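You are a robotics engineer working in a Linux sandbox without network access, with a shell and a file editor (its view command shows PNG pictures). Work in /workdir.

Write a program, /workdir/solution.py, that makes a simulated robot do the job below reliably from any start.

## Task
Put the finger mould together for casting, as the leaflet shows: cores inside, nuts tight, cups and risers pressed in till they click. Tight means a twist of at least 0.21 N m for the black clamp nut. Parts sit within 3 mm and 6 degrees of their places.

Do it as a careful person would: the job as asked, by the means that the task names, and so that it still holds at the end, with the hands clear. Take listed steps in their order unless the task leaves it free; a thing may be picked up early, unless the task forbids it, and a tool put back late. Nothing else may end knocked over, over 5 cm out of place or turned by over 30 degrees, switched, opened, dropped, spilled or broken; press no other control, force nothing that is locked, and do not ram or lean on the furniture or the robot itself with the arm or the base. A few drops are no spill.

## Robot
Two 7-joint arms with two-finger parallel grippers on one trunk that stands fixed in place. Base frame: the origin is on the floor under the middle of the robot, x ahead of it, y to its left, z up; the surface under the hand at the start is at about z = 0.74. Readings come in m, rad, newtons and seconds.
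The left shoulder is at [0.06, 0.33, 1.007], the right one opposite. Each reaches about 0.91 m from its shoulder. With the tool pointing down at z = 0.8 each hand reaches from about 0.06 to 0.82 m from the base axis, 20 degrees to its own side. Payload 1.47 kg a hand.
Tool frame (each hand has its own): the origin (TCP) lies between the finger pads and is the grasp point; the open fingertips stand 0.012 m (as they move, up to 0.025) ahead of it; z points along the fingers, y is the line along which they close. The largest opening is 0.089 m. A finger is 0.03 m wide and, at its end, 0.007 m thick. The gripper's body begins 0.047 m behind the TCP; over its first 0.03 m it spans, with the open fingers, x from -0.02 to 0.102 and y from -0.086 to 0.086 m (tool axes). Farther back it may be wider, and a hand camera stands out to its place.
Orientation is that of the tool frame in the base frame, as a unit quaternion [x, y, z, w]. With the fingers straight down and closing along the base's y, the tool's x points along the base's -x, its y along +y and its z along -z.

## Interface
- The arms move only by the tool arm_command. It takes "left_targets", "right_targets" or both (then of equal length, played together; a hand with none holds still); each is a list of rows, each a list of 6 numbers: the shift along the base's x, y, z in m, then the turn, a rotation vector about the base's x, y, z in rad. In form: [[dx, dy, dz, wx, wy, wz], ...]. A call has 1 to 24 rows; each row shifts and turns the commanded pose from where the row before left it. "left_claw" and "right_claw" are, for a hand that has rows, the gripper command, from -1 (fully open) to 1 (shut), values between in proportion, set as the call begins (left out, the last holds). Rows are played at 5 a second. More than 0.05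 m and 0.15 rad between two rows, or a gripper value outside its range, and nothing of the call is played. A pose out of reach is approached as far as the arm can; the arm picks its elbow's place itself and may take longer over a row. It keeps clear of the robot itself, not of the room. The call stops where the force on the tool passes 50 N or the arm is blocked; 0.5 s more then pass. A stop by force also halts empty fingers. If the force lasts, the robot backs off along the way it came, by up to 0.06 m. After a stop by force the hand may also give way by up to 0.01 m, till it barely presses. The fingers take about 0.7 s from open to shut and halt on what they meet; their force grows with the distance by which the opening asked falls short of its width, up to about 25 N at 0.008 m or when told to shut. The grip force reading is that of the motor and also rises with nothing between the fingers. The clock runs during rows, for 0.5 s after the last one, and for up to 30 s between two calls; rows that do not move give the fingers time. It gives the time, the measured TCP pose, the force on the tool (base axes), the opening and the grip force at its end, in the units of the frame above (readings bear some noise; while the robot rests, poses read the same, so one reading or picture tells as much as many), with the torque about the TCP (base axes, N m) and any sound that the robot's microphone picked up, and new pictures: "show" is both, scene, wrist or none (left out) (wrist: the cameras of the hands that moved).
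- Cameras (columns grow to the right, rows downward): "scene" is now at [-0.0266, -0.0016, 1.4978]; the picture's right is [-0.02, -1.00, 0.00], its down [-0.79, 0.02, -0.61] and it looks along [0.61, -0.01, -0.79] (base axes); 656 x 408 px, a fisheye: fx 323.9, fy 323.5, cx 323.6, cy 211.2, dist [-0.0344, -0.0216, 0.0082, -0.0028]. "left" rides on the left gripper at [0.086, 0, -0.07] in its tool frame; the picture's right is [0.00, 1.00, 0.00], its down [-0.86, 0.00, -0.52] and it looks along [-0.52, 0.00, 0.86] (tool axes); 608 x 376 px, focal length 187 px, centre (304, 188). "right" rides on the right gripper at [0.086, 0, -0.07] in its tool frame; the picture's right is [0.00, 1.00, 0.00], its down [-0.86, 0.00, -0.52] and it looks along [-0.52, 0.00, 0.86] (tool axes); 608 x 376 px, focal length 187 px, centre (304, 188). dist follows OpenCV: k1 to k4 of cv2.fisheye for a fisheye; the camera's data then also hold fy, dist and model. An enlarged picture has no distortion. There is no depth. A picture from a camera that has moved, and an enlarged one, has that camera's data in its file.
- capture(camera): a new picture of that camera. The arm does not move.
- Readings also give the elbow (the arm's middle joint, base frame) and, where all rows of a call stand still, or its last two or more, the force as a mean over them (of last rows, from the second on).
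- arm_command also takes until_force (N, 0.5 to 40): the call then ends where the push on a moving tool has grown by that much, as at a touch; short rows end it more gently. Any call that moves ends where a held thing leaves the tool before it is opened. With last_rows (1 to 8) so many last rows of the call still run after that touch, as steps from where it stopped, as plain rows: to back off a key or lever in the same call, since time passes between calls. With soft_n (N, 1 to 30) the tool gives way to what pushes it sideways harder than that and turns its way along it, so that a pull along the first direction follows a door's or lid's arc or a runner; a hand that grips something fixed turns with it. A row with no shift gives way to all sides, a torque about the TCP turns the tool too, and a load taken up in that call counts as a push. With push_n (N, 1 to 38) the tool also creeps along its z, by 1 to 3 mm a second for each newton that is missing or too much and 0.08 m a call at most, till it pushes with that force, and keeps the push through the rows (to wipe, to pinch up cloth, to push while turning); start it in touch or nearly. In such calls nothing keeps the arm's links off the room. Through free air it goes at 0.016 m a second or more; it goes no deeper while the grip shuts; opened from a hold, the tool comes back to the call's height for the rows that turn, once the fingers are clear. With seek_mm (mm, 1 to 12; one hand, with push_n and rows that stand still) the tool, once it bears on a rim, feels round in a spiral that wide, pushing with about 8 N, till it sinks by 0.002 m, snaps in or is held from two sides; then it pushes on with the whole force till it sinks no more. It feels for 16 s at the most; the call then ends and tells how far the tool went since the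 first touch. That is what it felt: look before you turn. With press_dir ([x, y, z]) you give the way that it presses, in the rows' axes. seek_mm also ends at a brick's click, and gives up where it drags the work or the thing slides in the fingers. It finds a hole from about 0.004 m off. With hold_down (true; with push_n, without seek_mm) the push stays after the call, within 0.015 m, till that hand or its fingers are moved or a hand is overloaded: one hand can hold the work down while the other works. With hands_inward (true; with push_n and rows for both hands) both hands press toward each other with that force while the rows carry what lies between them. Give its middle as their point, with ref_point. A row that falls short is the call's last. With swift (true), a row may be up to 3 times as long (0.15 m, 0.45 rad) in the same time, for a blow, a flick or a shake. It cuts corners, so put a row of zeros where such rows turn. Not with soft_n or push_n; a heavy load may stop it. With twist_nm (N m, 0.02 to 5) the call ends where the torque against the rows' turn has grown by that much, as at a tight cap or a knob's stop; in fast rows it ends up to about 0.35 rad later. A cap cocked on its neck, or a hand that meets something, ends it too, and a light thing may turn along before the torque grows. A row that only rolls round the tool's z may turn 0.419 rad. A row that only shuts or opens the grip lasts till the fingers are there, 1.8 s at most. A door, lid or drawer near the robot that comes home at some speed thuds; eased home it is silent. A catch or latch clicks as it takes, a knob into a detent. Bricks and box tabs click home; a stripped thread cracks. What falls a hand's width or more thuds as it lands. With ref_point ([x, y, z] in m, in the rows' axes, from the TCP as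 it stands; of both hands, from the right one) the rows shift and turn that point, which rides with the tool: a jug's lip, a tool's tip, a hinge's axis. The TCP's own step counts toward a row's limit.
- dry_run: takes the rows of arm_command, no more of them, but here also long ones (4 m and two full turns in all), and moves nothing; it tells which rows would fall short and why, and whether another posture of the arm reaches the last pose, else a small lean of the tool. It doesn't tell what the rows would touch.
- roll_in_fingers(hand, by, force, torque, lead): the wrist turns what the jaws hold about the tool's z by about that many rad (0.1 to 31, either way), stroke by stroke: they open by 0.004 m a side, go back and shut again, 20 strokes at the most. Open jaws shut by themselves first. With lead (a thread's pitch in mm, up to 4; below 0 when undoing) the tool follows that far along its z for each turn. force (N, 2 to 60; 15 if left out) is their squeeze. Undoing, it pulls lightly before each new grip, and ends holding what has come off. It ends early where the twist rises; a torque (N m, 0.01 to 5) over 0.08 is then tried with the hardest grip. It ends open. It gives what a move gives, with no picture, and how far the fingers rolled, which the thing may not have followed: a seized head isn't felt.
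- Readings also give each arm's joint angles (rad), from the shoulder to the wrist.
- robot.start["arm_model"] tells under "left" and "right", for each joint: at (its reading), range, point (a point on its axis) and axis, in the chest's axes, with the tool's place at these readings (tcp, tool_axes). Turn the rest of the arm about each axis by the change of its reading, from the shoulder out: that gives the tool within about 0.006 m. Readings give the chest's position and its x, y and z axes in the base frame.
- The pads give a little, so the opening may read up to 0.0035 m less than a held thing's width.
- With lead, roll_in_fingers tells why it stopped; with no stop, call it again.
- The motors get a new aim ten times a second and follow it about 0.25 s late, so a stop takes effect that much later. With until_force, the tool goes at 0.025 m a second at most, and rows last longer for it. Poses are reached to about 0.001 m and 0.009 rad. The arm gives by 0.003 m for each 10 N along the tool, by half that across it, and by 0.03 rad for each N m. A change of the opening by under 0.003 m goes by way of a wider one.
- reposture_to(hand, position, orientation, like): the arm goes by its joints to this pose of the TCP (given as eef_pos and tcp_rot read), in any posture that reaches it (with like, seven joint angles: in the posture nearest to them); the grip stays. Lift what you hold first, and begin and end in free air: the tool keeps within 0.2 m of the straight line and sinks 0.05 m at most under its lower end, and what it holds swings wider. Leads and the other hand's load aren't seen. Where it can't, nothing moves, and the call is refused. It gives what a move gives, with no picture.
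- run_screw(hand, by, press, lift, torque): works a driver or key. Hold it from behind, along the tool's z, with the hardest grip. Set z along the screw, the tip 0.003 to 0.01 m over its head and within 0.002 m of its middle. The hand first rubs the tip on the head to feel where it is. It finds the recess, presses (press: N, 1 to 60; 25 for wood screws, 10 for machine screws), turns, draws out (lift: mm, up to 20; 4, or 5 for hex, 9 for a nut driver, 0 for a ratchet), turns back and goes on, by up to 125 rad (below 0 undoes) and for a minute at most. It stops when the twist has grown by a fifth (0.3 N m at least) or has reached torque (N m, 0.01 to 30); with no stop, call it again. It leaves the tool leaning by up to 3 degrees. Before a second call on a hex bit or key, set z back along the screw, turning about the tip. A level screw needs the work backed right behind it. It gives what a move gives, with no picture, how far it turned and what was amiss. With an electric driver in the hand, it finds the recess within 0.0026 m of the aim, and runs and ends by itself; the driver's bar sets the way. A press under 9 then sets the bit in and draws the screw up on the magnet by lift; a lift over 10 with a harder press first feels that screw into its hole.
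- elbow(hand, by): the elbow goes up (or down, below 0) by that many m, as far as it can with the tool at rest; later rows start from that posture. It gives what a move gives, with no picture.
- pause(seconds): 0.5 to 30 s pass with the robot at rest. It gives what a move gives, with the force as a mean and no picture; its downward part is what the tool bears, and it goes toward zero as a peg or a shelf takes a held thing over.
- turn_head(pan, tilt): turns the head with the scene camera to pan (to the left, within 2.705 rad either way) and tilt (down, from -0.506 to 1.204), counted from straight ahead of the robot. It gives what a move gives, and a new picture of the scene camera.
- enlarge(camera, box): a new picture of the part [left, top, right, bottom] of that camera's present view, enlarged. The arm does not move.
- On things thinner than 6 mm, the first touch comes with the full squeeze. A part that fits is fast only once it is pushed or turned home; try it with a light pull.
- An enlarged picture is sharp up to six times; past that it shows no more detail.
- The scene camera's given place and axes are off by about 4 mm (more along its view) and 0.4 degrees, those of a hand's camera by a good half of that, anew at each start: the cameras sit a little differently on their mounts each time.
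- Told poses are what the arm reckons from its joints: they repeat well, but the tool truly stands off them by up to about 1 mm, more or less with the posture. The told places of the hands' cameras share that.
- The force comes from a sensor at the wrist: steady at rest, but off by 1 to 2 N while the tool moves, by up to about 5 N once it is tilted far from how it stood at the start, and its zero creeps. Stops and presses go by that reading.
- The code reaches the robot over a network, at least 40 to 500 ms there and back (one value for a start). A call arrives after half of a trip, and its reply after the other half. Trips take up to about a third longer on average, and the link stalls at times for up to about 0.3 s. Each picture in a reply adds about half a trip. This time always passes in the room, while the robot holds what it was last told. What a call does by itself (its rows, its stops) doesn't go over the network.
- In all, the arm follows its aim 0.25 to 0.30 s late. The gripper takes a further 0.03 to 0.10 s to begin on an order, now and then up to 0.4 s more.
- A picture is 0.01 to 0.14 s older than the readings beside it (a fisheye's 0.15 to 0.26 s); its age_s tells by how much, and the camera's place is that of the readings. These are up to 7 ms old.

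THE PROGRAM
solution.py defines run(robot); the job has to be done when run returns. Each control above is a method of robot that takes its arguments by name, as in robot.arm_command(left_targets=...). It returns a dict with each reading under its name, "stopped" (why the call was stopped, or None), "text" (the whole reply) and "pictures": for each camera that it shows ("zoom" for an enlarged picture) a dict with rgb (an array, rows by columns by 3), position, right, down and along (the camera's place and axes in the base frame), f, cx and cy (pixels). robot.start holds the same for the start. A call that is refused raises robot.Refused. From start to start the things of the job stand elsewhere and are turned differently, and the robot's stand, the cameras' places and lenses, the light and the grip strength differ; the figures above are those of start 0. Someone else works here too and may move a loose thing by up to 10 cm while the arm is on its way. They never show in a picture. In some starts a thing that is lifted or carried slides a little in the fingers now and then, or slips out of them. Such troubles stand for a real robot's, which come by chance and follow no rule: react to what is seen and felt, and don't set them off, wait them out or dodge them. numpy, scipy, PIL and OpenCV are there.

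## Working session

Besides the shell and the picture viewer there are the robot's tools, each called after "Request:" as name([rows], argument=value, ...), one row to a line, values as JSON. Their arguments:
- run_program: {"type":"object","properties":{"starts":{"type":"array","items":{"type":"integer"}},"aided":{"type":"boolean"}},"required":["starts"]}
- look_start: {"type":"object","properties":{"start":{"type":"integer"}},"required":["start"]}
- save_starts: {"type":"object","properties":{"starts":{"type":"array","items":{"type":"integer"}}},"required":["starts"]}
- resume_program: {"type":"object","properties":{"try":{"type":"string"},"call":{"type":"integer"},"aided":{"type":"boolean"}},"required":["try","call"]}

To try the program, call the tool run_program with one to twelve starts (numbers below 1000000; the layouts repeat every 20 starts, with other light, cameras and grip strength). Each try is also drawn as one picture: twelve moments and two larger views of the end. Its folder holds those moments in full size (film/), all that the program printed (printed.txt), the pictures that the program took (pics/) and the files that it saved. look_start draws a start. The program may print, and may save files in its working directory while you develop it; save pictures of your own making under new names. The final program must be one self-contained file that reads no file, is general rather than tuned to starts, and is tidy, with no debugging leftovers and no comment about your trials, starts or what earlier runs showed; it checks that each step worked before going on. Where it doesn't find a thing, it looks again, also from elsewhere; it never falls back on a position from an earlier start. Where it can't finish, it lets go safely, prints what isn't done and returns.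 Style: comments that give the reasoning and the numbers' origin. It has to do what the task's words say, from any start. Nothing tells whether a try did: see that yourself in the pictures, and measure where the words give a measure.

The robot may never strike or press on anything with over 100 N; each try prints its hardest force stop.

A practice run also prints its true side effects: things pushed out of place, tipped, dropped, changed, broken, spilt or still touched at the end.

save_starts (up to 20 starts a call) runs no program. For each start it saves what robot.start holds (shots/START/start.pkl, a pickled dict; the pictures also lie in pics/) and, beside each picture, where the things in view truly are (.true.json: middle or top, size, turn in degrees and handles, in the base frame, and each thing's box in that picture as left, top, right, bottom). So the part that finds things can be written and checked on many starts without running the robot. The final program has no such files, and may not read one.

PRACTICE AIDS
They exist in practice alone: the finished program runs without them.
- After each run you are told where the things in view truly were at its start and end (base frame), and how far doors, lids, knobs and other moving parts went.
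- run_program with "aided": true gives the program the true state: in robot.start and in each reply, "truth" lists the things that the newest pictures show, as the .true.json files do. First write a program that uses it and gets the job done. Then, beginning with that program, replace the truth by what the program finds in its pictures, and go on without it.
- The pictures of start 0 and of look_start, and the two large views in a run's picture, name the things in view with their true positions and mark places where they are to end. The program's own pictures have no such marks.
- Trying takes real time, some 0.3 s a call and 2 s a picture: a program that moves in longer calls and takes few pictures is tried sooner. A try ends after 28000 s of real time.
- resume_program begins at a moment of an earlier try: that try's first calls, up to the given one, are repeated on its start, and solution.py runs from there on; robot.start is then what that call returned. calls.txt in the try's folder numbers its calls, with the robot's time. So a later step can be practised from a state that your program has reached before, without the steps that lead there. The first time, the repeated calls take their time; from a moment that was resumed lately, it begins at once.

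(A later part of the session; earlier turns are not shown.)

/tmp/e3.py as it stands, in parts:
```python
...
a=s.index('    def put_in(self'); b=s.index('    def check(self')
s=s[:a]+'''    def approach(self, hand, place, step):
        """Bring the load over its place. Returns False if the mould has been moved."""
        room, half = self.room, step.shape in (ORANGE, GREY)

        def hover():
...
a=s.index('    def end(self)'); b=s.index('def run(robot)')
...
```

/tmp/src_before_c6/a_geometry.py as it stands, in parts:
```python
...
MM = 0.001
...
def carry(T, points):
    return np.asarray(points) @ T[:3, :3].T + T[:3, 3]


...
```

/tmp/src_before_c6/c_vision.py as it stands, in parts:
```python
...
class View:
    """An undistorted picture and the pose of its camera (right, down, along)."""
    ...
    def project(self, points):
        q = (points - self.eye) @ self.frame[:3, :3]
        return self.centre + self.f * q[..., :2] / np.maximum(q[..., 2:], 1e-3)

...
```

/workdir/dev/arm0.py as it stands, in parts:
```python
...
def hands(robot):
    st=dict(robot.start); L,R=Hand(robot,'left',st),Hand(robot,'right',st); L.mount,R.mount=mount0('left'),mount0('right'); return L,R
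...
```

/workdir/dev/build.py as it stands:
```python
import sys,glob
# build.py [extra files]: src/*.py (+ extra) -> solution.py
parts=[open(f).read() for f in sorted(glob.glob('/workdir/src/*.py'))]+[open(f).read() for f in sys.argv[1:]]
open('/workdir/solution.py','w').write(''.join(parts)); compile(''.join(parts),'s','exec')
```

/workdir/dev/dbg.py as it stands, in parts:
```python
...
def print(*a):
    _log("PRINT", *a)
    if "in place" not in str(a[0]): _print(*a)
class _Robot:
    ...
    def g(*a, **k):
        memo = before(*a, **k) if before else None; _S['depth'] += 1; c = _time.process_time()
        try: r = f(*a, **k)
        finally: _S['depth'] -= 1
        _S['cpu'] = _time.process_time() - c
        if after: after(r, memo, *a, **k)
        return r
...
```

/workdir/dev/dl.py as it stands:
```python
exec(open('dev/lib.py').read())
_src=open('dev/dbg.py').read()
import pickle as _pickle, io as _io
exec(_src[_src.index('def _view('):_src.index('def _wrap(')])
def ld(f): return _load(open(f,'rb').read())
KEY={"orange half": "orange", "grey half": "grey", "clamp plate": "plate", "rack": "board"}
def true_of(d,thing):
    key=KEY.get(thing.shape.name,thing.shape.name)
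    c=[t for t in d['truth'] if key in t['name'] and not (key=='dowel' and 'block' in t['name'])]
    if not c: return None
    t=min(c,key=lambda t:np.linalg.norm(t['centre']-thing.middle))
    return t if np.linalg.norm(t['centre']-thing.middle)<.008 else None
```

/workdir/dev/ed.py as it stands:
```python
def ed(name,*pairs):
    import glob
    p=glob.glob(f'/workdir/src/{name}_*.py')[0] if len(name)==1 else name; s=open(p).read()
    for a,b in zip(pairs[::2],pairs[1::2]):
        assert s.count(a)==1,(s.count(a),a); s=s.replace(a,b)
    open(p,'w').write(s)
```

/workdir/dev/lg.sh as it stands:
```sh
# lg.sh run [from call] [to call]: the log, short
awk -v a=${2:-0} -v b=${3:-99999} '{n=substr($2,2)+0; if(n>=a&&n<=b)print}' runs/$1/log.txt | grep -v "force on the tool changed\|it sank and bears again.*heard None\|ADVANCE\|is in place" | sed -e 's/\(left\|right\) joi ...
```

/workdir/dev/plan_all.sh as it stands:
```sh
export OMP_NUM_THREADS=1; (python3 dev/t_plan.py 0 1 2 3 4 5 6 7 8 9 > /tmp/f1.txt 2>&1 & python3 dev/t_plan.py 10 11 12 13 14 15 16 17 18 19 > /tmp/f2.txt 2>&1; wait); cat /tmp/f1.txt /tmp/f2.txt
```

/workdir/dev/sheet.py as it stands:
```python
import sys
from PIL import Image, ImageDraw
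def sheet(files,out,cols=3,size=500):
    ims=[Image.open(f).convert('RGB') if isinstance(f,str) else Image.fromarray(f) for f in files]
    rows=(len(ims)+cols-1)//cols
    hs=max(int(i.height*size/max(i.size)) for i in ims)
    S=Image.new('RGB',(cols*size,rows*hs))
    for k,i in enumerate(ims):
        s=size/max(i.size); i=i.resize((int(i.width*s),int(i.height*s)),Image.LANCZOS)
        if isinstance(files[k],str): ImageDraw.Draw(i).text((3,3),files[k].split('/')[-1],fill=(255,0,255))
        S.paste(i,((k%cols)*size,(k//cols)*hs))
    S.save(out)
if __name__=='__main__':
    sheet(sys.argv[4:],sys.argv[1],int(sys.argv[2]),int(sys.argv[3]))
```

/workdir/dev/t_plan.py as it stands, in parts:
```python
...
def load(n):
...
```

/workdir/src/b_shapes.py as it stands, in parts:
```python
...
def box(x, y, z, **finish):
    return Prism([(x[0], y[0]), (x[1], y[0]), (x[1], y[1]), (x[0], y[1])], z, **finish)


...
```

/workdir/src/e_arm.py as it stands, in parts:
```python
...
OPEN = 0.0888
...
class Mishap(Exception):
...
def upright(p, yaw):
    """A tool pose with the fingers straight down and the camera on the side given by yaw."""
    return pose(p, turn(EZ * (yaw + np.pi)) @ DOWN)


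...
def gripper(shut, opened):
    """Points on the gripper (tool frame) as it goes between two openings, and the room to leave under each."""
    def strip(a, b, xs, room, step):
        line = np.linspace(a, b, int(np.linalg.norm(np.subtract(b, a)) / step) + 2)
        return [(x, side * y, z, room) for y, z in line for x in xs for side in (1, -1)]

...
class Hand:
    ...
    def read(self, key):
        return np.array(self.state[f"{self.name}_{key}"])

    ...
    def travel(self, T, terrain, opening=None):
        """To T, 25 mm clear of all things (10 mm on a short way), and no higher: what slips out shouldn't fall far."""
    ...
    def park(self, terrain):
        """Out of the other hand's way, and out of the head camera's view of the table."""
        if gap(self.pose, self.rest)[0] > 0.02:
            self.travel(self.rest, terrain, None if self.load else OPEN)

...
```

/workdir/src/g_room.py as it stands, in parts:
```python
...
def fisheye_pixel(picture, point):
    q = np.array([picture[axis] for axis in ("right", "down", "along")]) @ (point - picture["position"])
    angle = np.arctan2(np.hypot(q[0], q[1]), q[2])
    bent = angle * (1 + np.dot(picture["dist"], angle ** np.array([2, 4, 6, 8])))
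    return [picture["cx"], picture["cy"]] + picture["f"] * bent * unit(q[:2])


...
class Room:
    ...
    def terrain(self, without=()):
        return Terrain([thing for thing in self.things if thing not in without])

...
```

```bash
cd /workdir; grep -v "stock\|ADVANCE" runs/019_start8/log.txt | sed 's/  */ /g' | cut -c1-230
```

```text
 1707 c658 TAKE riser [331.8 285.4 746.4] yaw 29.9 z [0.499, -0.867, 0.0]
 1736 c663 seen riser 0.93 [332.9 285. 746.4] yaw 30.0 z [0.501, -0.866, 0.0] moved [ 1.19 -0.45 0. ] true[0.67 0.39 0.41]
 1746 c668 . arm_command stopped in row 6 (right hand): the force on the tool changed by as much as was asked; the commanded pose now lies on the row's line, as far along as the tool got heard None
 1746 c668 . empty stop, short [-0.22 1.67 5.24] F [-2.3 -1.5 0.3] M [ 0.13 -0.18 -0.3 ] J [ 0.86 0.76 0.08 1.67 1.19 0.75 -2.12]
 1749 c670 PRINT riser: the fingers didn't close on it
 1758 c681 TAKE riser [331.8 285.4 746.4] yaw 29.9 z [0.499, -0.867, 0.0]
 1786 c687 seen riser 0.93 [332.9 284.7 746.4] yaw -150.1 z [0.498, -0.867, 0.0] moved [ 1.17 -0.74 -0. ] true[0.63 0.1 0.41]
 1794 c692 . arm_command stopped in row 6 (right hand): the force on the tool changed by as much as was asked; the commanded pose now lies on the row's line, as far along as the tool got heard None
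 1794 c692 . empty stop, short [0.16 1.09 7.34] F [-1.7 -1.6 0.5] M [ 0.15 -0.16 -0.24] J [ 0.58 0.81 0.44 1.71 0.92 0.58 -2. ]
 1798 c694 PRINT riser: the fingers didn't close on it
 1808 c705 TAKE riser [331.8 285.4 746.4] yaw 29.9 z [0.499, -0.866, 0.0]
 1837 c710 seen riser 0.89 [333.1 284.5 746.4] yaw 30.0 z [0.501, -0.866, 0.0] moved [ 1.41 -0.9 0. ] true[ 0.88 -0.07 0.41]
 1849 c717 took right grip 9 open 0.0121 cpu 2.8
 1849 c717 SET DOWN [591.6 -92.3 746.4] yaw -33.4 z [-0.866, -0.5, 0.0] cost 12.0 tool [ 569.5 -105. 766.2] yaw 30.0 z [-0.0, 0.0, -1.0]
 1854 c719 in hand 0.86 shift [-0.36 0. 0.23] turn [ 0.01 16.92 0.86] open 0.0121 true[ 0.06 -0.08 0.87]
 1860 c721 . arm_command stopped in row 11 (right hand): the force on the tool changed by as much as was asked; the commanded pose now lies on the row's line, as far along as the tool got heard None
 1860 c721 lower short 0.3 off [-0.08 0.41] F [-1. -0.6 0.4] M [ 0.07 -0.12 -0.01] [ 0.06 -0.1 0. ]
 1863 c723 TAKE riser [591.6 -92.3 746.4] yaw -33.4 z [-0.866, -0.5, 0.0]
 1878 c730 seen riser 0.91 [591. -91.4 746.5] yaw 120.0 z [-0.866, -0.5, 0.0] moved [-0.55 0.84 0.04] true[-0.55 -0.16 0.45]
 1890 c738 took left grip 7 open 0.0121 cpu 0.3
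 1890 c738 PUT IN cost 2.3 tool [464.6 33.3 815.9] yaw -74.9 z [-0.178, 0.658, -0.731]
 1896 c740 match grey half 0.87 [424.5 56.1 766.2] yaw -89.9 z [-0.001, 0.001, 1.0] moved [-0.07 0.46 0.18] true[-0.54 0.09 0.18]
 1896 c741 in hand 0.86 shift [-0.14 -0.37 -0.39] turn [ 6.29 5.37 -1.48] open 0.0121 true[ 0.4 -0.35 0.9 ]
 1903 c743 . arm_command stopped in row 16 (left hand): the force on the tool changed by as much as was asked; the commanded pose now lies on the row's line, as far along as the tool got heard snap
 1903 c743 lower short 1.4 off [ 0.79 -0.44] F [ 0.9 -1.8 0.4] M [ 0.22 0.03 -0.04] [ 0.18 0.04 -0.05]
 1905 c744 . arm_command stopped in row 7 (left hand): the force on the tool changed by as much as was asked; the commanded pose now lies on the row's line, as far along as the tool got heard None
 1905 c744 press True 817.4 [ 0.8 -1.3 -0.3]
 1909 c747 check 0.97 off [0.01 0.44 0.4 ] z [ 0. -0. 1.] true[-0.54 0.14 -0.55]
 1909 c747 PRINT riser is in place
 1909 c747 TAKE riser [ 386.9 -336.9 740. ] yaw -0.0 z [0.0, -0.0, 1.0]
 1920 c752 seen riser 0.92 [ 386.2 -336.7 740. ] yaw 0.1 z [-0.0, -0.0, 1.0] moved [-0.64 0.24 0. ] true[-0.78 0.33 0.45]
 1930 c759 took right grip 3 open 0.0128 cpu 0.3
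 1930 c759 PUT IN cost 0.5 tool [459.1 24.2 827.9] yaw 75.1 z [-0.088, -0.331, -0.94]
 1935 c761 match grey half 0.75 [426. 55.4 766.2] yaw -90.2 z [0.0, 0.001, 1.0] moved [ 1.5 -0.65 0.22] true[ 0.96 -0.56 0.22]
 1935 c762 in hand 0.98 shift [-0.24 -0.15 -0.03] turn [-8.95 13.15 3.38] open 0.0128 true[-0.03 -0.83 0.03]
 1942 c764 . arm_command stopped in row 16 (right hand): the force on the tool changed by as much as was asked; the commanded pose now lies on the row's line, as far along as the tool got heard snap
 1942 c764 lower short 0.2 off [-0.92 -0.29] F [-0.9 -0.5 -0.4] M [ 0.01 -0.09 0.01] [-0.02 -0.09 0.01]
 1944 c765 . arm_command stopped in row 7 (right hand): the force on the tool changed by as much as was asked; the commanded pose now lies on the row's line, as far along as the tool got heard None
 1944 c765 press True 828.0 [-1.6 -0.8 -0.1]
 1948 c768 check 0.93 off [-0.41 -0.09 1.03] z [-0. 0.01 1. ] true[ 0.85 -0.69 -0.55]
 1948 c768 PRINT riser is in place
 1955 c769 PRINT the mould is together
 1955 c769 END cpu 54.272904167
```

```bash
cd /workdir; ls runs/019_start8/film/ runs/019_start8/pics | head -40 | tr '\n' ' '; python3 -c "
from PIL import Image; import glob
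print([Image.open(f).size for f in sorted(glob.glob('runs/019_start8/film/*'))[:2]])"
```

```text
runs/019_start8/film/: 00_0s.png 01_62s.png 02_113s.png 03_161s.png 04_280s.png 05_406s.png 06_678s.png 07_939s.png 08_1274s.png 09_1553s.png 10_1758s.png 11_1955s.png  runs/019_start8/pics: 704_scene.json 704_scene.png 705_zoom.json 705_zoom.png 706_zoom.json 706_zoom.png 707_zoom.json 707_zoom.png 708_zoom.json 708_zoom.png 709_zoom.json 709_zoom.png 710_zoom.json 710_zoom.png 711_zoom.json 711_zoom.png 712_zoom.json 712_zoom.png 717_zoom.json 717_zoom.png 727_scene.json 727_scene.png 728_zoom.json 728_zoom.png 729_zoom.json [(640, 400), (640, 400)]
```

View /workdir/runs/019_start8/film.png

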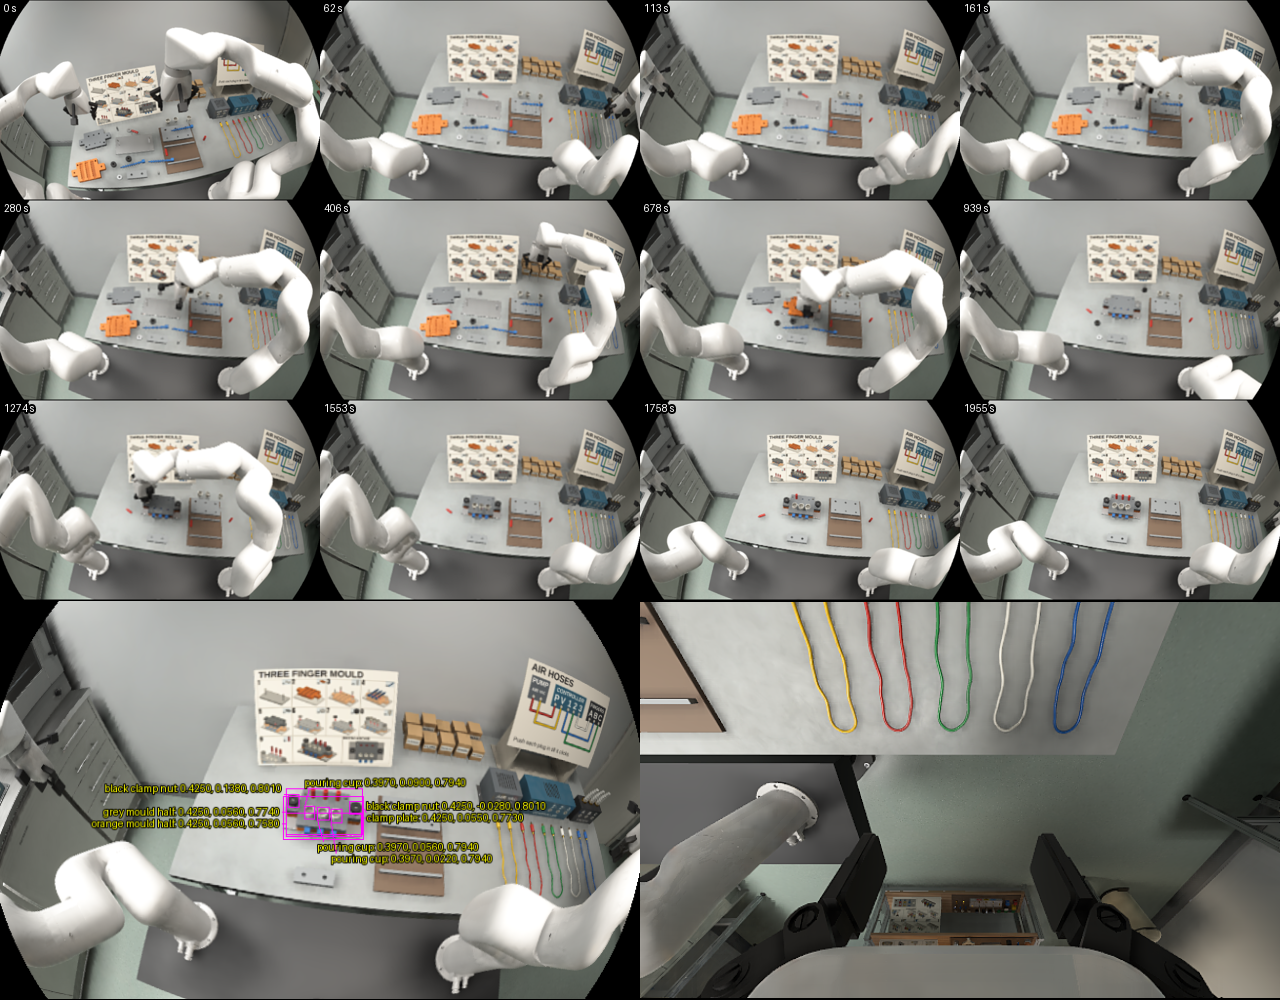

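```bash
cd /workdir
cat > /tmp/x.py <<'E'
import pickle
def run(robot):
    room=Room(robot); h=room.hands['left']; out=[]
    room.hands['right'].park(room.terrain())
    head=robot.turn_head(pan=0.15,tilt=0.7)['pictures']['scene']
    for yaw in (np.pi/2,-np.pi/2,np.pi,0):
        h.travel(upright((0.55,0.12,1.0),yaw),room.terrain())
        u,v=fisheye_pixel(head,np.array([.55,.12,1.1]))
        r=robot.enlarge(camera='scene',box=[int(k) for k in (u-65,v-65,u+65,v+65)])
        out.append((r['pictures']['zoom'],h.pose))
    pickle.dump(out,open('g.pkl','wb'))
E
python3 dev/build.py /tmp/x.py
```

```text
(no output)
```

Request:
run_program(starts=[7])

```text
start 7: the program ran to its end; ended at 38 s after 14 calls; force stops 0; side effects: none; picture: runs/020_start7/film.png
truly, at the start (base frame, m): clamp plate middle [0.425, 0.055, 0.773], turned -90.0 degrees; orange mould half middle [0.301, 0.309, 0.748], turned -93.0 degrees; grey mould half middle [0.463, 0.296, 0.748], turned -75.0 degrees; finger core middle [0.31, -0.072, 0.754], turned -150.0 degrees; finger core middle [0.319, -0.19, 0.767], turned -90.0 degrees; finger core middle [0.319, -0.245, 0.767], turned -90.0 degrees; steel dowel middle [0.552, -0.064, 0.758], turned -86.0 degrees; clamp washer middle [0.304, 0.09, 0.744], turned 152.0 degrees; steel dowel middle [0.347, 0.066, 0.758], turned 27.0 degrees; clamp washer middle [0.331, 0.021, 0.744], turned 53.0 degrees; pouring cup middle [0.514, 0.013, 0.758], turned 99.0 degrees; vent riser middle [0.388, -0.335, 0.761], turned 175.0 degrees; pouring cup middle [0.537, -0.233, 0.758], turned -58.0 degrees; vent riser middle [0.326, -0.305, 0.761], turned 56.0 degrees; pouring cup middle [0.563, -0.291, 0.758], turned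 179.0 degrees; vent riser middle [0.55, 0.039, 0.761], turned -60.0 degrees
truly, at the end (base frame, m): clamp plate middle [0.425, 0.055, 0.773], turned -90.0 degrees; orange mould half middle [0.301, 0.309, 0.748], turned -93.0 degrees; grey mould half middle [0.463, 0.296, 0.748], turned -75.0 degrees; finger core middle [0.31, -0.072, 0.754], turned -150.0 degrees; finger core middle [0.319, -0.19, 0.767], turned -90.0 degrees; finger core middle [0.319, -0.245, 0.767], turned -90.0 degrees; steel dowel middle [0.552, -0.064, 0.758], turned -86.0 degrees; clamp washer middle [0.304, 0.09, 0.744], turned 152.0 degrees; steel dowel middle [0.347, 0.066, 0.758], turned 27.0 degrees; clamp washer middle [0.331, 0.021, 0.744], turned 53.0 degrees; pouring cup middle [0.514, 0.013, 0.758], turned 99.0 degrees; vent riser middle [0.388, -0.335, 0.761], turned 175.0 degrees; pouring cup middle [0.537, -0.233, 0.758], turned -58.0 degrees; vent riser middle [0.326, -0.305, 0.761], turned 56.0 degrees; pouring cup middle [0.563, -0.291, 0.758], turned 179.0 degrees; vent riser middle [0.55, 0.039, 0.761], turned -60.0 degrees
```

```bash
cd /workdir; cat > /tmp/t5.py <<'E'
exec(open('dev/lib.py').read())
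ims=[]
for pic,T in pickle.load(open('runs/020_start7/g.pkl','rb')):
    v=View(pic); im=v.rgb.copy()
    for q in v.project(carry(T,gripper(OPEN,OPEN)[0])): cv2.circle(im,(int(q[0]),int(q[1])),1,(255,0,0),-1)
    for x in (-60,-50,-40):
        for z in (-90,-110,-130,-150): 
            q=v.project(carry(T,np.array([x,0,z])*MM)); cv2.circle(im,(int(q[0]),int(q[1])),2,(0,160,0),-1)
    ims.append(im)
cv2.imwrite('pics/a.png',np.vstack([np.hstack(ims[:2]),np.hstack(ims[2:])])[...,::-1])
E
python3 /tmp/t5.py
```

```text
(no output)
```

View /workdir/pics/a.png

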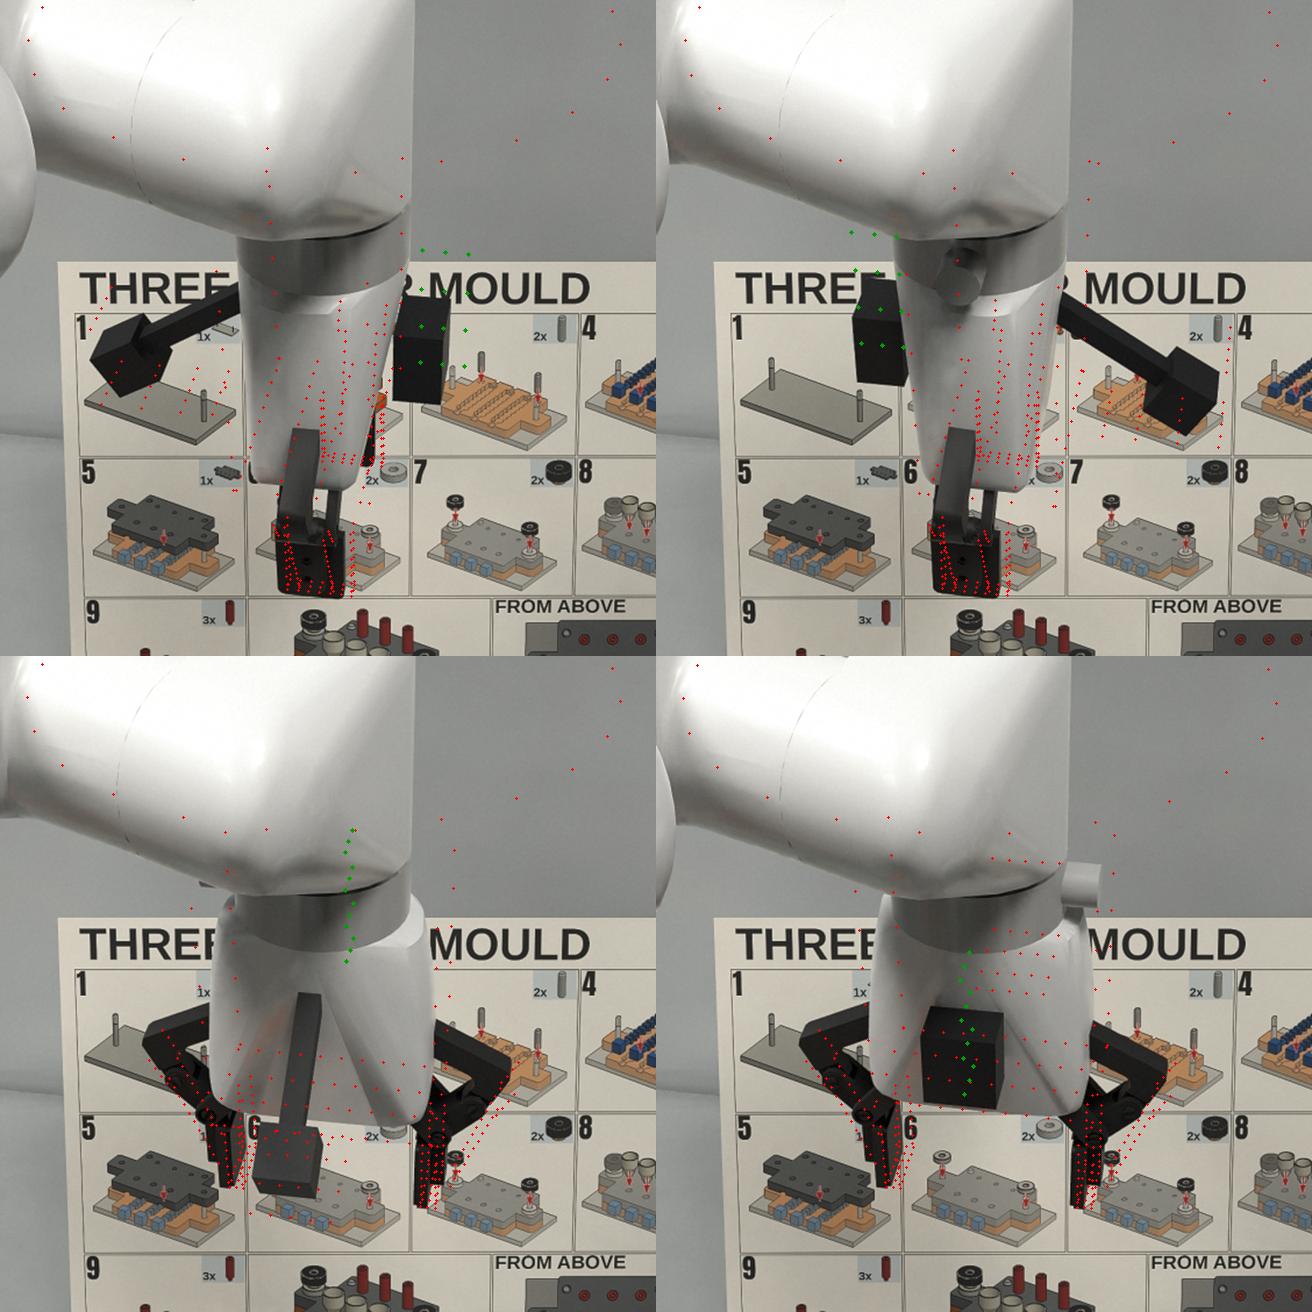

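```bash
cd /workdir; python3 - <<'E'
import sys; sys.path.insert(0,'dev')
from ed import ed
ed('e','''    # The wrist stands out''','''    # Opposite the camera sits a box.
    rows += strip((0, -72), (18, -72), (-40,), 4, 9) + strip((0, -165), (38, -165), (-38,), 8, 19)
    for y in (0, 9, 18):
        rows += strip((y, -72), (y, -122), (-56,), 4, 10)
    # The wrist stands out''')
E
timeout 560 sh dev/plan_all.sh | cut -c1-220; python3 dev/build.py dev/dbg.py
```

```text
0 32s cor r6/12>11 c4.3 | cup l7/0>0 r5/33>35 c11.2 | ris r8/0>0 r7/47>43 c14.1
1 14s cor r0/1>0 c4.1 | cor r8/25>24 c4.7 | ris r9/0>0 r7/47>43 c13.9
2 12s cor l13/1>0 l0/0>0 c7.5
3 31s cup r6/0>0 r4/33>35 c11.0 | ris l9/0>0 r7/47>43 c14.4
4 20s ris r8/0>0 l7/47>43 c13.1
5 12s ASIDE nut r0/0>0 c6.2
6 17s ASIDE cor r27/10>14 c8.2 | ASIDE cup r0/0>0 c9.0 | cor l37/45>31 r0/0>0 c11.3
7 8s 
8 29s ASIDE ris r9/0>0 c9.0 | ASIDE nut r0/0>0 c7.2 | cor r29/5>0 r0/0>0 c8.2 | ris l7/47>43 c6.4 | ris r9/0>0 r7/47>43 c12.9
9 20s cor l0/4>0 c6.4 | cor r17/1>0 l0/0>0 c7.4
10 12s 
11 34s cor r13/6>0 r0/0>0 c7.1 | cor l19/1>0 r37/45>31 r0/0>0 c16.2 | cor l15/7>0 r37/45>31 r0/0>0 c19.6 | ris l8/0>0 r7/47>43 c12.4
12 24s cor r6/11>11 c4.3 | ris l8/0>0 r7/47>43 c13.4 | ris l9/0>0 r7/47>43 c13.8
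13 25s dow l10/0>0 l7/50>40 c16.8 | nut r3/20>20 l1/0>0 c7.3 | cup l6/0>0 r4/33>35 c10.1
14 24s cor l39/46>31 r0/0>0 c10.4 | cor r38/44>31 l0/0>0 c11.0 | cup l5/33>35 c5.0
15 24s cor r13/6>0 r0/0>0 c7.0
16 19s cor r15/1>14 l37/45>31 r0/0>0 c17.4 | nut l0/0>0 c6.3
17 17s cor r13/1>0 r0/0>0 c13.5
18 25s cor l13/7>0 l0/0>0 c6.9 | cup l7/0>0 r5/33>35 c10.2
19 8s ASIDE cor l6/22>11 c10.3 | ora l1/0>0 c4.2
```

Request:
run_program(starts=[26,31,34,33], aided=true)

```text
start 26: the program ran to its end; ended at 1409 s after 556 calls; force stops 0; side effects: none; picture: runs/021_start26/film.png
truly, at the start (base frame, m): clamp plate middle [0.475, 0.155, 0.773], turned -90.0 degrees; orange mould half middle [0.328, 0.411, 0.748], turned -84.0 degrees; grey mould half middle [0.512, 0.403, 0.748], turned -107.0 degrees; finger core middle [0.329, 0.268, 0.757], turned -82.0 degrees; finger core middle [0.382, -0.249, 0.748], turned 113.0 degrees; finger core middle [0.411, -0.139, 0.764], turned 27.0 degrees; steel dowel middle [0.359, 0.148, 0.758], turned -59.0 degrees; clamp washer middle [0.284, 0.258, 0.744], turned -86.0 degrees; steel dowel middle [0.39, 0.045, 0.758], turned 155.0 degrees; clamp washer middle [0.359, 0.106, 0.744], turned 152.0 degrees; pouring cup middle [0.492, -0.245, 0.758], turned -94.0 degrees; vent riser middle [0.423, -0.018, 0.77], turned -4.0 degrees; pouring cup middle [0.393, 0.106, 0.758], turned 3.0 degrees; vent riser middle [0.35, 0.007, 0.761], turned 72.0 degrees; pouring cup middle [0.572, -0.156, 0.758], turned -3.0 degrees; vent riser middle [0.581, 0.063, 0.761], turned -61.0 degrees
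truly, at the end (base frame, m): clamp plate middle [0.475, 0.155, 0.773], turned -90.0 degrees; orange mould half middle [0.475, 0.155, 0.758], turned -89.0 degrees; grey mould half middle [0.475, 0.155, 0.774], turned -89.0 degrees; finger core middle [0.467, 0.121, 0.768], turned -89.0 degrees; finger core middle [0.467, 0.155, 0.768], turned -89.0 degrees; steel dowel middle [0.518, 0.099, 0.768], turned -73.0 degrees; clamp washer middle [0.475, 0.072, 0.786], turned -99.0 degrees; steel dowel middle [0.516, 0.211, 0.768], turned -168.0 degrees; clamp washer middle [0.474, 0.238, 0.786], turned 167.0 degrees; pouring cup middle [0.447, 0.121, 0.794], turned -48.0 degrees; vent riser middle [0.508, 0.189, 0.797], turned 27.0 degrees; pouring cup middle [0.446, 0.189, 0.794], turned 63.0 degrees; vent riser middle [0.509, 0.121, 0.797], turned 114.0 degrees; pouring cup middle [0.447, 0.155, 0.794], turned 103.0 degrees; vent riser middle [0.509, 0.155, 0.797], turned -15.0 degrees; black clamp nut middle [0.475, 0.072, 0.801], turned 11.0 degrees
moving a core out of the way
the dowel stopped 2.6 mm short of home
core: it isn't where it seemed to be
moving a cup out of the way
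the mould is together

start 31: the program ran to its end; ended at 1444 s after 553 calls; force stops 0; side effects: none; picture: runs/021_start31/film.png
truly, at the start (base frame, m): clamp plate middle [0.429, 0.031, 0.773], turned -92.0 degrees; orange mould half middle [0.285, 0.255, 0.748], turned -90.0 degrees; grey mould half middle [0.471, 0.28, 0.748], turned -88.0 degrees; finger core middle [0.257, -0.117, 0.752], turned 140.0 degrees; finger core middle [0.433, -0.116, 0.747], turned -2.0 degrees; finger core middle [0.49, -0.386, 0.758], turned 12.0 degrees; steel dowel middle [0.302, 0.03, 0.758], turned -29.0 degrees; clamp washer middle [0.224, 0.105, 0.744], turned -81.0 degrees; steel dowel middle [0.277, 0.131, 0.758], turned 7.0 degrees; clamp washer middle [0.276, -0.09, 0.744], turned 138.0 degrees; pouring cup middle [0.557, -0.313, 0.758], turned -141.0 degrees; vent riser middle [0.234, -0.286, 0.755], turned 86.0 degrees; pouring cup middle [0.337, -0.33, 0.767], turned 35.0 degrees; vent riser middle [0.551, 0.068, 0.761], turned 125.0 degrees; pouring cup middle [0.532, -0.069, 0.758], turned 147.0 degrees; vent riser middle [0.445, -0.37, 0.761], turned 120.0 degrees
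truly, at the end (base frame, m): clamp plate middle [0.429, 0.03, 0.773], turned -92.0 degrees; orange mould half middle [0.428, 0.03, 0.758], turned -92.0 degrees; grey mould half middle [0.428, 0.03, 0.774], turned -92.0 degrees; finger core middle [0.42, 0.031, 0.768], turned -92.0 degrees; finger core middle [0.421, 0.065, 0.768], turned -92.0 degrees; finger core middle [0.419, -0.003, 0.768], turned -92.0 degrees; steel dowel middle [0.469, -0.027, 0.768], turned -42.0 degrees; steel dowel middle [0.472, 0.085, 0.768], turned -12.0 degrees; clamp washer middle [0.426, -0.052, 0.786], turned 151.0 degrees; pouring cup middle [0.4, 0.031, 0.794], turned -99.0 degrees; vent riser middle [0.462, 0.029, 0.797], turned -54.0 degrees; pouring cup middle [0.399, -0.003, 0.794], turned 124.0 degrees; vent riser middle [0.461, -0.005, 0.797], turned 63.0 degrees; pouring cup middle [0.402, 0.065, 0.794], turned -155.0 degrees; vent riser middle [0.463, 0.063, 0.797], turned -154.0 degrees; black clamp nut middle [0.431, 0.113, 0.801], turned -81.0 degrees
the mould is together

start 34: the program ran to its end; ended at 1248 s after 451 calls; force stops 0; side effects: none; picture: runs/021_start34/film.png
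truly, at the start (base frame, m): clamp plate middle [0.525, 0.105, 0.773], turned -90.0 degrees; orange mould half middle [0.364, 0.376, 0.748], turned -91.0 degrees; grey mould half middle [0.557, 0.347, 0.748], turned -101.0 degrees; finger core middle [0.401, -0.106, 0.767], turned -93.0 degrees; finger core middle [0.407, -0.24, 0.756], turned 105.0 degrees; finger core middle [0.543, -0.293, 0.747], turned 164.0 degrees; steel dowel middle [0.433, 0.195, 0.758], turned 2.0 degrees; clamp washer middle [0.367, 0.221, 0.744], turned 0.0 degrees; steel dowel middle [0.31, 0.206, 0.758], turned -9.0 degrees; clamp washer middle [0.43, 0.023, 0.744], turned -42.0 degrees; pouring cup middle [0.684, -0.199, 0.758], turned -117.0 degrees; vent riser middle [0.352, 0.003, 0.761], turned -124.0 degrees; pouring cup middle [0.619, 0.084, 0.758], turned -37.0 degrees; vent riser middle [0.39, -0.016, 0.761], turned 45.0 degrees; pouring cup middle [0.445, -0.049, 0.752], turned -27.0 degrees; vent riser middle [0.624, 0.037, 0.761], turned -59.0 degrees
truly, at the end (base frame, m): clamp plate middle [0.525, 0.105, 0.773], turned -90.0 degrees; orange mould half middle [0.525, 0.104, 0.758], turned -90.0 degrees; grey mould half middle [0.525, 0.104, 0.774], turned -90.0 degrees; finger core middle [0.517, 0.104, 0.768], turned -90.0 degrees; finger core middle [0.516, 0.138, 0.768], turned -90.0 degrees; finger core middle [0.517, 0.07, 0.768], turned -90.0 degrees; steel dowel middle [0.567, 0.161, 0.768], turned 2.0 degrees; clamp washer middle [0.525, 0.021, 0.786], turned -30.0 degrees; steel dowel middle [0.567, 0.048, 0.768], turned -38.0 degrees; clamp washer middle [0.524, 0.187, 0.786], turned -58.0 degrees; pouring cup middle [0.497, 0.138, 0.794], turned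 -42.0 degrees; vent riser middle [0.559, 0.104, 0.797], turned -78.0 degrees; pouring cup middle [0.497, 0.07, 0.794], turned -97.0 degrees; vent riser middle [0.559, 0.07, 0.797], turned 60.0 degrees; pouring cup middle [0.497, 0.104, 0.794], turned 5.0 degrees; vent riser middle [0.559, 0.138, 0.797], turned -42.0 degrees
the mould is together

start 33: the program ran to its end; ended at 1540 s after 703 calls; force stops 0; side effects: none; picture: runs/021_start33/film.png
truly, at the start (base frame, m): clamp plate middle [0.519, 0.177, 0.773], turned -93.0 degrees; orange mould half middle [0.338, 0.424, 0.748], turned -91.0 degrees; grey mould half middle [0.519, 0.427, 0.748], turned -88.0 degrees; finger core middle [0.311, -0.026, 0.768], turned 122.0 degrees; finger core middle [0.457, -0.228, 0.767], turned -17.0 degrees; finger core middle [0.337, -0.175, 0.759], turned -161.0 degrees; steel dowel middle [0.515, 0.05, 0.745], turned 38.0 degrees; clamp washer middle [0.388, 0.079, 0.744], turned 15.0 degrees; steel dowel middle [0.419, 0.13, 0.758], turned -156.0 degrees; clamp washer middle [0.374, 0.174, 0.744], turned -25.0 degrees; pouring cup middle [0.591, -0.176, 0.758], turned 57.0 degrees; vent riser middle [0.302, 0.217, 0.761], turned -97.0 degrees; pouring cup middle [0.336, 0.082, 0.758], turned -144.0 degrees; vent riser middle [0.557, -0.241, 0.761], turned 89.0 degrees; pouring cup middle [0.582, -0.031, 0.752], turned -4.0 degrees; vent riser middle [0.441, -0.015, 0.77], turned -100.0 degrees
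truly, at the end (base frame, m): clamp plate middle [0.519, 0.177, 0.773], turned -92.0 degrees; orange mould half middle [0.519, 0.177, 0.758], turned -92.0 degrees; grey mould half middle [0.519, 0.177, 0.774], turned -92.0 degrees; finger core middle [0.511, 0.177, 0.768], turned -92.0 degrees; finger core middle [0.512, 0.211, 0.768], turned -92.0 degrees; finger core middle [0.509, 0.143, 0.768], turned -92.0 degrees; steel dowel middle [0.563, 0.231, 0.768], turned -103.0 degrees; clamp washer middle [0.522, 0.26, 0.786], turned 42.0 degrees; steel dowel middle [0.559, 0.12, 0.768], turned -159.0 degrees; clamp washer middle [0.516, 0.094, 0.786], turned -42.0 degrees; pouring cup middle [0.491, 0.178, 0.794], turned 130.0 degrees; vent riser middle [0.554, 0.21, 0.797], turned -24.0 degrees; pouring cup middle [0.49, 0.144, 0.794], turned -132.0 degrees; vent riser middle [0.551, 0.142, 0.797], turned 161.0 degrees; pouring cup middle [0.492, 0.212, 0.794], turned 108.0 degrees; vent riser middle [0.553, 0.176, 0.797], turned -73.0 degrees
orange half: the orange half has left the fingers
dowel: it isn't where it seemed to be
nut: no hand can get at it
riser: it lies 2.7 mm and 0 degrees off its place
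riser: no hand can get at it
riser: no hand can get at it
riser: no hand can get at it
riser: no hand can get at it
riser: no hand can get at it
riser: no hand can get at it
riser: no hand can get at it
riser: no hand can get at it
riser: no hand can get at it
riser: no hand can get at it
giving up: no hand can get at it
not done: 1 x riser
```

```bash
cd /workdir; for r in 26 31 34 33; do echo == $r; grep "check\|PRINT" runs/021_start$r/log.txt | grep -v "in place" | sed 's/  */ /g' | awk '/check/{printf "%s|", $4" "$6" "$7" "$8" "$9; next}{print ""; print}' | cut -c1-520 | uniq | head -14; done; grep -h "END" runs/021*/log.txt
```

```text
== 26

 101 c43 PRINT moving a core out of the way
0.95 [ 0.86 0.2 -0.09]|0.95 [-0.22 0.32 -0.19] z|
 255 c127 PRINT the dowel stopped 2.6 mm short of home
0.98 [-0.24 0.35 -0.29] z|
 286 c141 PRINT core: it isn't where it seemed to be
0.87 [-0.46 0.56 0.88] z|0.87 [0.93 0.09 0.01] z|
 464 c224 PRINT moving a cup out of the way
0.85 [-0.03 0.04 0.23] z|0.95 [-0.37 0.48 -0.19] z|0.93 [ 0.15 -0.01 -0.06]|0.93 [ 0.1 0.36 -0.94]|0.97 [0.31 0.31 0.06] z|0.97 [ 0.37 0.17 -0.24]|0.98 [-0.22 0.33 -0.14] z|1.00 [-0.31 0.2 -0.73] z|0.96 [-0.14 -0.06 -0.08] z|0.97 [ 0.46 0.05 -0.11]|
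 1409 c556 PRINT the mould is together
== 31
0.95 [-0.71 -1.09 0.26] z|0.98 [ 0. -0.04 -1.27]|0.98 [ 0.19 -0.05 -0.29]|0.85 [ 0.79 -0.02 1.29]|0.85 [0.48 0.34 1.28] z|0.84 [0.95 0.39 1.46] z|0.91 [-0.87 -1.18 1.03] z|0.95 [ 0.87 0.34 -0.58]|0.93 [ 0.54 0.43 -0.2|0.97 [ 0.18 0.43 -0.65]|0.97 [-0.08 0.09 -0.65] z|0.99 [-0.22 0.15 -0.67] z|0.96 [ 0.44 -0.65 0.15]|1.00 [ 0.24 0.15 -0.1|0.98 [0.11 0.19 0.03] z|
 1444 c553 PRINT the mould is together
== 34
0.93 [ 0.05 -0.54 -0.04]|0.91 [-0.03 0.01 0.05] z|0.96 [0.13 0.33 0.25] z|0.84 [ 0.88 -0.24 1.45]|0.83 [-0.09 -0.06 0.69] z|0.84 [ 0.89 -0.02 0.72]|0.92 [0.39 0.17 0.7 ]|0.90 [ 0.23 -0.18 -0.36]|0.93 [-0.34 -0.12 0.57] z|0.98 [0.05 0.08 0.21] z|0.95 [-0. -0.03 -0.31] z|0.97 [ 0.21 -0.11 0.22]|0.99 [-0.16 0.03 -0.16] z|1.00 [-0.29 0.34 0.03] z|0.93 [0.06 0.3 0.6 ]|
 1248 c451 PRINT the mould is together
== 33

 93 c52 PRINT orange half: the orange half has left the fingers
0.93 [-0.18 -0.21 -0.13] z|
 197 c107 PRINT dowel: it isn't where it seemed to be
0.87 [-0.07 0.11 0.49] z|0.89 [0.16 0.08 0.16] z|0.81 [1.02 0.15 0.6 ]|0.82 [0.19 0.18 0.02] z|0.83 [ 0.07 -0.21 1.25]|0.95 [-0.08 0.23 -0.33] z|0.85 [0.04 0.38 0.19] z|0.88 [ 0.28 0.54 -0.56]|
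 746 c336 PRINT nut: no hand can get at it
1.00 [ 0.08 -0.41 1.29]|0.96 [0.22 0.12 0.07] z|0.96 [-0.06 0.05 0.06] z|0.99 [-0.28 0.3 -0.51] z|0.95 [0.22 0.04 0.18] z|0.89 [0.21 0.28 2.68] z|
 1184 c500 PRINT riser: it lies 2.7 mm and 0 degrees off its place

 1207 c513 PRINT riser: no hand can get at it

 1228 c525 PRINT riser: no hand can get at it

 1323 c577 PRINT riser: no hand can get at it
  1409 c556 END cpu 124.329353768
  1444 c553 END cpu 92.155714303
  1540 c703 END cpu 288.488888836
  1248 c451 END cpu 75.615490932
```

```bash
cd /workdir; for r in 26 31 34 33; do echo == $r; grep "lower short\|seek\|tightened" runs/021_start$r/log.txt | sed -e 's/\(left\|right\) joints allow.*went since the first touch/seek/' | sed 's/  */ /g' | awk '/lower/{printf "%s:%s ", $2, $5; next} /tightened/{printf "T%.1f ", $5; next} {printf "[%s] ", $5 $6 $7}'; echo; done; W=170 sh dev/lg.sh 021_start26 100 175 | grep -A9 "TAKE dowel" | head -24
```

```text
== 26
c59:0.4 c85:-0.1 c104:-0.0 c126:19.0 c133:0.1 c174:1.2 c197:1.0 c221:0.3 c240:-0.2 c258:-1.2 c282:0.7 c306:0.0 c332:23.8 c355:8.0 c376:-0.1 c397:14.4 T827.7 c421:7.4 T824.2 c445:-0.2 c465:-0.3 c485:6.5 c509:-0.3 c530:-0.2 c550:-0.1 
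== 31
c60:56.0 c80:-0.3 c99:0.0 c117:-1.2 c141:0.5 c162:0.1 c187:-0.1 c212:0.7 c233:0.1 c259:0.5 c285:0.9 c308:24.4 c330:7.7 c353:0.2 c373:7.9 T825.2 c396:7.4 T825.1 c419:-0.7 c440:-0.3 c461:-0.8 c483:-0.6 c503:6.6 c526:0.1 c548:-0.2 
== 34
c60:0.1 c79:-0.2 c100:0.2 c119:0.4 c140:-1.1 c165:0.2 c183:0.4 c207:0.4 c229:0.3 c251:-0.1 c271:8.3 c293:17.8 T827.0 c316:15.0 T825.0 c339:6.7 c362:-0.4 c384:0.1 c404:0.2 c424:0.2 c445:-0.4 
== 33
c87:39.7 c139:-0.2 c159:0.0 c178:0.1 c199:0.2 c219:0.6 c239:0.3 c264:0.2 c286:-0.3 c307:7.9 c329:7.7 T820.6 c363:7.3 T824.5 c390:0.2 c411:-0.1 c431:-0.1 c453:-0.4 c475:0.2 c496:-0.4 
 214 c107 TAKE dowel [389.9 44.6 740. ] yaw 0.0
 229 c114 seen dowel 0.94 [389.4 45.1 740. ] yaw -0.1 moved [-0.54 0.43 0. ] true[-0.6 0.08 0. ]
 240 c121 took left grip 0 open 0.0096 cpu 0.3
 240 c121 PUT IN cost 0.0 tool [517.9 210. 796. ] yaw -15.2
 243 c123 match orange half 0.84 [475.2 155.4 749.6] yaw -90.0 z [-0.002, 0.001, 1.0] moved [-0.55 1.33 -0.36] true[-0.82 0.43 -0.36]
 243 c124 in hand 0.93 shift [3.66 -0.12 0.65] turn [-3.43 -31.95 -0.06] open 0.0096 true[2.31 0.04 3.31]
 248 c126 lower short 19.0 off [0.17 -0.27] F [-0.4 0. 0.5] M [-0.02 -0.05 0.02] [0. -0.04 0.03]
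 255 c127 . seek: [0.002, -0.001, -0.0163] 
 255 c127 PRINT the dowel stopped 2.6 mm short of home
 260 c130 match orange half 0.87 [474. 155. 749.6] yaw -89.6 z [-0.0, 0.001, 1.0] moved [-1.16 -0.42 -0.42] true[-0.96 0.01 -0.42]
```

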